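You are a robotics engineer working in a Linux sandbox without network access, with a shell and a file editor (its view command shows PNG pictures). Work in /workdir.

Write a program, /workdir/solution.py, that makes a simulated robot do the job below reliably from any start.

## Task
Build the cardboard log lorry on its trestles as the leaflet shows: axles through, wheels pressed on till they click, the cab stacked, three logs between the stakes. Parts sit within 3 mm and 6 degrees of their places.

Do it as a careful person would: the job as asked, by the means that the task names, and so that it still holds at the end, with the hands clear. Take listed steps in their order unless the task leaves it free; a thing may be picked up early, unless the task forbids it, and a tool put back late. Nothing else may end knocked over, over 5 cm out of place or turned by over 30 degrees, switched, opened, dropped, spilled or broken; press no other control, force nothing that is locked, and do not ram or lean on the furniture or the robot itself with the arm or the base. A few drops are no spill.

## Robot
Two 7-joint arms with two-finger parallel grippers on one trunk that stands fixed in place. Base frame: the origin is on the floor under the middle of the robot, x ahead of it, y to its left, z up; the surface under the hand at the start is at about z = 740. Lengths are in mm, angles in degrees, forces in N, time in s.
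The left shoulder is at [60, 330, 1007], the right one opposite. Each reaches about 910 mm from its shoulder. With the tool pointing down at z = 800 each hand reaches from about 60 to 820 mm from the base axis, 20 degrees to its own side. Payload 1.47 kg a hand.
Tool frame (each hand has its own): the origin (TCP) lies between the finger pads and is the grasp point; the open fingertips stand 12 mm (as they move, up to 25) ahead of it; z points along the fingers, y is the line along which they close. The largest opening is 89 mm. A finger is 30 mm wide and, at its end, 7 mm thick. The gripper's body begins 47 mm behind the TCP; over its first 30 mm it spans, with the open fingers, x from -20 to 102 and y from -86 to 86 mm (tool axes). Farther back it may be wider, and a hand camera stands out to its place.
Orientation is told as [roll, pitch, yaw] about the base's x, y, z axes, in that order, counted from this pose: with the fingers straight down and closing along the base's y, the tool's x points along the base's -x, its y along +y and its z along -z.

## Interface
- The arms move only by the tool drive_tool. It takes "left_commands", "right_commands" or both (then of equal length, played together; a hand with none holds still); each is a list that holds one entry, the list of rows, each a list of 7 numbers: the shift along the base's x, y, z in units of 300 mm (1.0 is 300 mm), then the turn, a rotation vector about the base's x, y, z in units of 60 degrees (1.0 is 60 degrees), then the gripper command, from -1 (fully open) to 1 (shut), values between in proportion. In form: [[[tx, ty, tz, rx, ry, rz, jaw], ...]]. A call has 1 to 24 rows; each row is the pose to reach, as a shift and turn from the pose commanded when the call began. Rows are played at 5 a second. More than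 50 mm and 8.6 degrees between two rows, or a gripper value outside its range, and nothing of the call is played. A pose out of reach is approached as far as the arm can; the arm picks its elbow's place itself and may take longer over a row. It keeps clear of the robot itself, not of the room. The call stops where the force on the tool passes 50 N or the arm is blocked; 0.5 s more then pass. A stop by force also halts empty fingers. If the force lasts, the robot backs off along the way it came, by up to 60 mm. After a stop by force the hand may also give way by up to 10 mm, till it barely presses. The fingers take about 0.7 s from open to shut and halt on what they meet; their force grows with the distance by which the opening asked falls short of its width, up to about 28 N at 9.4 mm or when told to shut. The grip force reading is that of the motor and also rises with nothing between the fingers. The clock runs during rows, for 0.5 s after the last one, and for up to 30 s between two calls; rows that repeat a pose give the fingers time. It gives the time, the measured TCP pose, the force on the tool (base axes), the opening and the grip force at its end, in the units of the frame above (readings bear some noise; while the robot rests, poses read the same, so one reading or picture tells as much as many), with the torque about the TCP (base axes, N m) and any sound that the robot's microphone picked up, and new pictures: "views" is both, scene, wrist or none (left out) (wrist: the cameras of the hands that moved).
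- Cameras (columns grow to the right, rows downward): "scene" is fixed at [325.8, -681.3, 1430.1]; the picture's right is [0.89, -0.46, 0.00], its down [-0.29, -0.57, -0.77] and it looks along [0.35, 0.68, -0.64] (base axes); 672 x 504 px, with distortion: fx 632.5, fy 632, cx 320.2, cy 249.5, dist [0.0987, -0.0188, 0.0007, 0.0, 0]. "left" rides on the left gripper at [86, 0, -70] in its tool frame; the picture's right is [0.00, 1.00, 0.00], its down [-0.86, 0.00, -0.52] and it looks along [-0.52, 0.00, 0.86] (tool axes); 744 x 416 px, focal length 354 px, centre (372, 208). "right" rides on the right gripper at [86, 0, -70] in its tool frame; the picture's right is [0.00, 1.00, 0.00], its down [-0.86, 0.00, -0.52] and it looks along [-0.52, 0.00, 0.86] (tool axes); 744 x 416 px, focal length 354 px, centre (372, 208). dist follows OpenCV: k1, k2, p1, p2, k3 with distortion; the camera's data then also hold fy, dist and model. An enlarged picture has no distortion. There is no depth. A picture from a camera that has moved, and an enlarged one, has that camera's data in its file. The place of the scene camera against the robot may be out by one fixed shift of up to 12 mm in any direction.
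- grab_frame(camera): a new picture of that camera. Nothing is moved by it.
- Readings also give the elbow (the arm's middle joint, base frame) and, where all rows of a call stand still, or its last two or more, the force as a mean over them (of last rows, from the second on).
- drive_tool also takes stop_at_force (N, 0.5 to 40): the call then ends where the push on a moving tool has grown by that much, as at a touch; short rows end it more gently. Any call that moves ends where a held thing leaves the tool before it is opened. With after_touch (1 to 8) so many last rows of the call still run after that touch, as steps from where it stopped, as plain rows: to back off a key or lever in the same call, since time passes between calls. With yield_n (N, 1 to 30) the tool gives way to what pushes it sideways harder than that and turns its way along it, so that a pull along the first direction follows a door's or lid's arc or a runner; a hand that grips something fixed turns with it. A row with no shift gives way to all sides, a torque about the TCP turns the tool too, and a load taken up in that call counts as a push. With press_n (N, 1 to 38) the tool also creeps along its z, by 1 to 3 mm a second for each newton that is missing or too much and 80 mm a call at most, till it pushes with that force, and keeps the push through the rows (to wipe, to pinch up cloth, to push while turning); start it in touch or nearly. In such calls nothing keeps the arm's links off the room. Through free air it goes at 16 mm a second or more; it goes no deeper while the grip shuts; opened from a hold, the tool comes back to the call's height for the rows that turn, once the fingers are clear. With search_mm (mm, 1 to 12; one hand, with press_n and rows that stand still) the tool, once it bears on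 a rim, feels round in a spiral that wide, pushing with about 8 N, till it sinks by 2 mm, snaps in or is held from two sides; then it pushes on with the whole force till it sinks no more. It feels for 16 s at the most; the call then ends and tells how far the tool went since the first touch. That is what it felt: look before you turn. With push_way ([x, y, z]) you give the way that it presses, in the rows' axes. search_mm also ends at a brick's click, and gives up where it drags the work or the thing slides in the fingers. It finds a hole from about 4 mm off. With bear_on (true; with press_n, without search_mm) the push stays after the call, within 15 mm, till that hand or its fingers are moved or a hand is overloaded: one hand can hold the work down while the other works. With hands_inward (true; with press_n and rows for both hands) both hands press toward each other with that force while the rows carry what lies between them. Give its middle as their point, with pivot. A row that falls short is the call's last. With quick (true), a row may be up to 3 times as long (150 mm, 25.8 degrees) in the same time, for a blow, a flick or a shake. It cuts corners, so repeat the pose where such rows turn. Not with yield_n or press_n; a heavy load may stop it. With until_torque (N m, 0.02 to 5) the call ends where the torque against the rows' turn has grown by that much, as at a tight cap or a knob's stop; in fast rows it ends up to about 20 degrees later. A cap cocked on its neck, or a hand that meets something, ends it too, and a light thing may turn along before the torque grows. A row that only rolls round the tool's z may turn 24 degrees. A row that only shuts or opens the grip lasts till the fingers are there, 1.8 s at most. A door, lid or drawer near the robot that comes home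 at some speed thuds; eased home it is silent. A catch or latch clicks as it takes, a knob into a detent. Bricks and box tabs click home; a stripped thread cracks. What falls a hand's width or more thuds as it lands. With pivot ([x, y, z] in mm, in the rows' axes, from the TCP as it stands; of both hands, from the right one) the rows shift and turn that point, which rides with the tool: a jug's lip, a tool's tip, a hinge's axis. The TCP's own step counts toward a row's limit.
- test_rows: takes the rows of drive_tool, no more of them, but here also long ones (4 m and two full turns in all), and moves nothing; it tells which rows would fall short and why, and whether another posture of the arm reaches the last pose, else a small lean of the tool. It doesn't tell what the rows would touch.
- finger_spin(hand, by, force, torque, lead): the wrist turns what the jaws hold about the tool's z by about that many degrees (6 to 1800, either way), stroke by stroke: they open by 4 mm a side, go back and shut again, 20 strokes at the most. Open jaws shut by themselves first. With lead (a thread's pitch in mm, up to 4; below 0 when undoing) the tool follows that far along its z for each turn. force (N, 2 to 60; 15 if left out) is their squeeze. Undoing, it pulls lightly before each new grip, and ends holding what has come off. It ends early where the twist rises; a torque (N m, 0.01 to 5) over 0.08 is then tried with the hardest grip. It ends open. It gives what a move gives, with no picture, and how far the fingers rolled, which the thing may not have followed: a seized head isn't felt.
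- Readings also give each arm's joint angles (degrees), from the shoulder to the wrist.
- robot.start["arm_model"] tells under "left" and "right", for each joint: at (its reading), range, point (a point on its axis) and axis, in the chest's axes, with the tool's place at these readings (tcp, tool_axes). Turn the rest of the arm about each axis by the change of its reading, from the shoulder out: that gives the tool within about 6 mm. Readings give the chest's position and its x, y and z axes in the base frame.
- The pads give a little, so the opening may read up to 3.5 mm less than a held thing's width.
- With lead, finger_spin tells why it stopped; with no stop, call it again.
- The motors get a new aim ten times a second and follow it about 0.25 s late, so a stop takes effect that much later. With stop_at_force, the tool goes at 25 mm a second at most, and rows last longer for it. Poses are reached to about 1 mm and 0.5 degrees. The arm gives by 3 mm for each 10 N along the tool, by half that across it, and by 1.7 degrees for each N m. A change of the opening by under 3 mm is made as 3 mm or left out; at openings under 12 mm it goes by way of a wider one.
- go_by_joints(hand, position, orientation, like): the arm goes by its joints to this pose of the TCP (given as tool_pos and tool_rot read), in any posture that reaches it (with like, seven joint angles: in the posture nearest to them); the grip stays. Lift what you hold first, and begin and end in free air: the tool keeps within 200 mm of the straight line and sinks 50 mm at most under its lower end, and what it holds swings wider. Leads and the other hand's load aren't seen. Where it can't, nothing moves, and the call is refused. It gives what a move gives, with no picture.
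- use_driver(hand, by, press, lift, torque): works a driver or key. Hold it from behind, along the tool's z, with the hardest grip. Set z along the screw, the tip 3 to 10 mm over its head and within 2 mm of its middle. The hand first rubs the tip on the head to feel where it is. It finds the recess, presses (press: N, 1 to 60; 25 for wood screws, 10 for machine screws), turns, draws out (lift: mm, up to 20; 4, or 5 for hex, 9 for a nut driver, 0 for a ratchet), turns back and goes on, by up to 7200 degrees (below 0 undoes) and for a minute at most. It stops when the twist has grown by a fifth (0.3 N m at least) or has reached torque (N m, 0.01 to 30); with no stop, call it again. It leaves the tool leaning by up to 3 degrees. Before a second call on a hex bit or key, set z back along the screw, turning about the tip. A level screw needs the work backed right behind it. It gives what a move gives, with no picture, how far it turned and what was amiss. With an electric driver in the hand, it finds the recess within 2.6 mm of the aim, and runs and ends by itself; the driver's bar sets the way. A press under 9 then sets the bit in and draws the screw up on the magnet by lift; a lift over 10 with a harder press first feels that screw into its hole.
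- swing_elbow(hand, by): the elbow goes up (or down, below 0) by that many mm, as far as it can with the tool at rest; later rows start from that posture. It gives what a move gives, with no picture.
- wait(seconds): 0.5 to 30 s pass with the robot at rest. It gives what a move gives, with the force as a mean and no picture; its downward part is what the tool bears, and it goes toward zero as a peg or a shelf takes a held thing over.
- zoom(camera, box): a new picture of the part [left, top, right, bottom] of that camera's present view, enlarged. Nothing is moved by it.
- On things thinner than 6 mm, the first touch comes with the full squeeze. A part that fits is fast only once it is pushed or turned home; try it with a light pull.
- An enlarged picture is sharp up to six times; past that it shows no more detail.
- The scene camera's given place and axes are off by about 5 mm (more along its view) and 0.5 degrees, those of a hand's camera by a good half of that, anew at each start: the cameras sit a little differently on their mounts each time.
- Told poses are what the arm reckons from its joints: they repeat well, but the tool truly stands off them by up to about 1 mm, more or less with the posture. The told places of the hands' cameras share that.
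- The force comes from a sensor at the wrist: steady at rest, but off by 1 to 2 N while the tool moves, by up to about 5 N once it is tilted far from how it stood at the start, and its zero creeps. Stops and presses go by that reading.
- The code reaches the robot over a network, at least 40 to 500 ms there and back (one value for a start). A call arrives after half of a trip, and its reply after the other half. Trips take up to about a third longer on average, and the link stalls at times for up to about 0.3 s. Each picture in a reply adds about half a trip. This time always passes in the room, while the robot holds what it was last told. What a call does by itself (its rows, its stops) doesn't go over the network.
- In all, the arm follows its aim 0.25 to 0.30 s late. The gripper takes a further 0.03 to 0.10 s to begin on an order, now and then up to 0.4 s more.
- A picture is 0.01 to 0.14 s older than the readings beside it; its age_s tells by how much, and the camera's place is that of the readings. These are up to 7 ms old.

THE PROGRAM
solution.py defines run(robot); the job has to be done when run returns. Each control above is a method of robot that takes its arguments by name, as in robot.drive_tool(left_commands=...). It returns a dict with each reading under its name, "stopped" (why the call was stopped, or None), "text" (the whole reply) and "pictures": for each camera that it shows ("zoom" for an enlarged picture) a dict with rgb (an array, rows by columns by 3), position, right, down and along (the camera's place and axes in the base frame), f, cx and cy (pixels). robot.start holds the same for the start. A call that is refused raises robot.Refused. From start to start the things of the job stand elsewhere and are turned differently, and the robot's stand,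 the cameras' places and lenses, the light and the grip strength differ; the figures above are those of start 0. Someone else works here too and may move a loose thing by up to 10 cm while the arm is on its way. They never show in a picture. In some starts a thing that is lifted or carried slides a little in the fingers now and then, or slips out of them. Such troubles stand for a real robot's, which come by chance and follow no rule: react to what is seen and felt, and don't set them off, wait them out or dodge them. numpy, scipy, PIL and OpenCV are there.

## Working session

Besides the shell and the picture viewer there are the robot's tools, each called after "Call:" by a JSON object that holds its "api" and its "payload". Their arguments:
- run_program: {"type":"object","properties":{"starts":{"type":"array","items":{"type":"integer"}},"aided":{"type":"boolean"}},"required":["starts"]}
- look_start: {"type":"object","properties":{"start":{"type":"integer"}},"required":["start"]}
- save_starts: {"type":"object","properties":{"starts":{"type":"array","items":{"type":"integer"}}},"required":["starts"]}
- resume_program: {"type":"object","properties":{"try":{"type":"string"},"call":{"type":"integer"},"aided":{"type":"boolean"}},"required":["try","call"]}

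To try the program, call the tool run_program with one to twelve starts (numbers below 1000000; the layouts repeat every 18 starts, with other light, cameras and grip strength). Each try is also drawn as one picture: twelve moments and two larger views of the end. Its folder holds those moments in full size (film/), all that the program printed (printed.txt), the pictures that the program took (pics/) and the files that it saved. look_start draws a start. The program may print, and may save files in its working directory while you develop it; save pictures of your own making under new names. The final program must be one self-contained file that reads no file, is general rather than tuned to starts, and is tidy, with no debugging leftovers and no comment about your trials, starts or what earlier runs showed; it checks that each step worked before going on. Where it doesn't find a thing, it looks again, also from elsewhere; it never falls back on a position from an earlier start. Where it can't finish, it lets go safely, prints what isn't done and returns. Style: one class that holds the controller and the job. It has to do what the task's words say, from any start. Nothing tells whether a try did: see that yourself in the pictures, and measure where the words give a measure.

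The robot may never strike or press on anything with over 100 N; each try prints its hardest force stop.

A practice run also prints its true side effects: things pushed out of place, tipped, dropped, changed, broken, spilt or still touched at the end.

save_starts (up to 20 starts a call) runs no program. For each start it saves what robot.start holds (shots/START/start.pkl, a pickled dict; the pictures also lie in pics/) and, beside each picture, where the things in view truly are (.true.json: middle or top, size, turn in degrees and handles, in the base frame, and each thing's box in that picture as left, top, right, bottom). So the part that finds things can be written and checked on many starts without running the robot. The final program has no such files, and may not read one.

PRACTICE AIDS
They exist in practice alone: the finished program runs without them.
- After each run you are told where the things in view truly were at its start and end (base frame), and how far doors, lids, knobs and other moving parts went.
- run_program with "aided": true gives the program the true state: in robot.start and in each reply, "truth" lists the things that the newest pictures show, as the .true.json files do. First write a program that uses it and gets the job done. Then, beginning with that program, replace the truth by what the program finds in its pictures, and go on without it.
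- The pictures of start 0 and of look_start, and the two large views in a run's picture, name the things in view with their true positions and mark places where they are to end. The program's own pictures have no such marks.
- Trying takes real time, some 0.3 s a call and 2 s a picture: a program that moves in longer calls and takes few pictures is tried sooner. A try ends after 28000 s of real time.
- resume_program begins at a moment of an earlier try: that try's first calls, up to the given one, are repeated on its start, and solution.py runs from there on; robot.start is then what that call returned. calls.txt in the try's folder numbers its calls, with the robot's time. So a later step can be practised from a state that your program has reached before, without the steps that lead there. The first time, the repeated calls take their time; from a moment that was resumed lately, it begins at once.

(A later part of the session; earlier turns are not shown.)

View /workdir/dev/m.jpg

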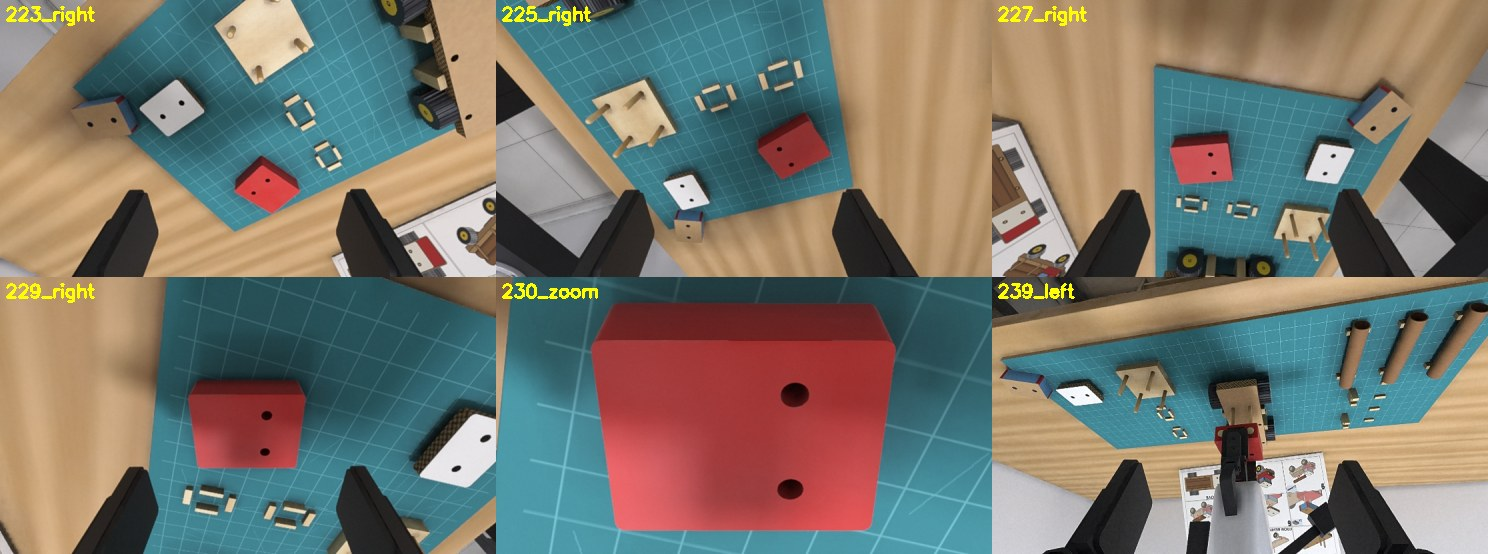

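```bash
cd /workdir && cmp solution.py runs/056_start93/solution.py && echo "same as the file that was run"; grep -c "^class " solution.py; grep -n "^import\|^from" solution.py; grep -niE "trial|debug|todo|earlier run|start [0-9]|truth|open\(|imwrite|pickle" solution.py; python - <<'EOF'
import ast,re
src=open('/workdir/solution.py').read(); t=ast.parse(src)
names=[n.name for n in ast.walk(t) if isinstance(n,ast.FunctionDef)]+[x.id for n in t.body if isinstance(n,ast.Assign) for g in n.targets for x in ast.walk(g) if isinstance(x,ast.Name)]
print('unused:',[n for n in names if len(re.findall(r'\b%s\b'%n,src))<2 and n not in('run','__init__')])
EOF
```

```text
same as the file that was run
1
7:from contextlib import suppress
8:from types import SimpleNamespace
10:import cv2
11:import numpy as np
12:from scipy.ndimage import gaussian_filter1d, maximum_filter
13:from scipy.optimize import least_squares
14:from scipy.spatial.transform import Rotation
unused: ['SHADE']
```

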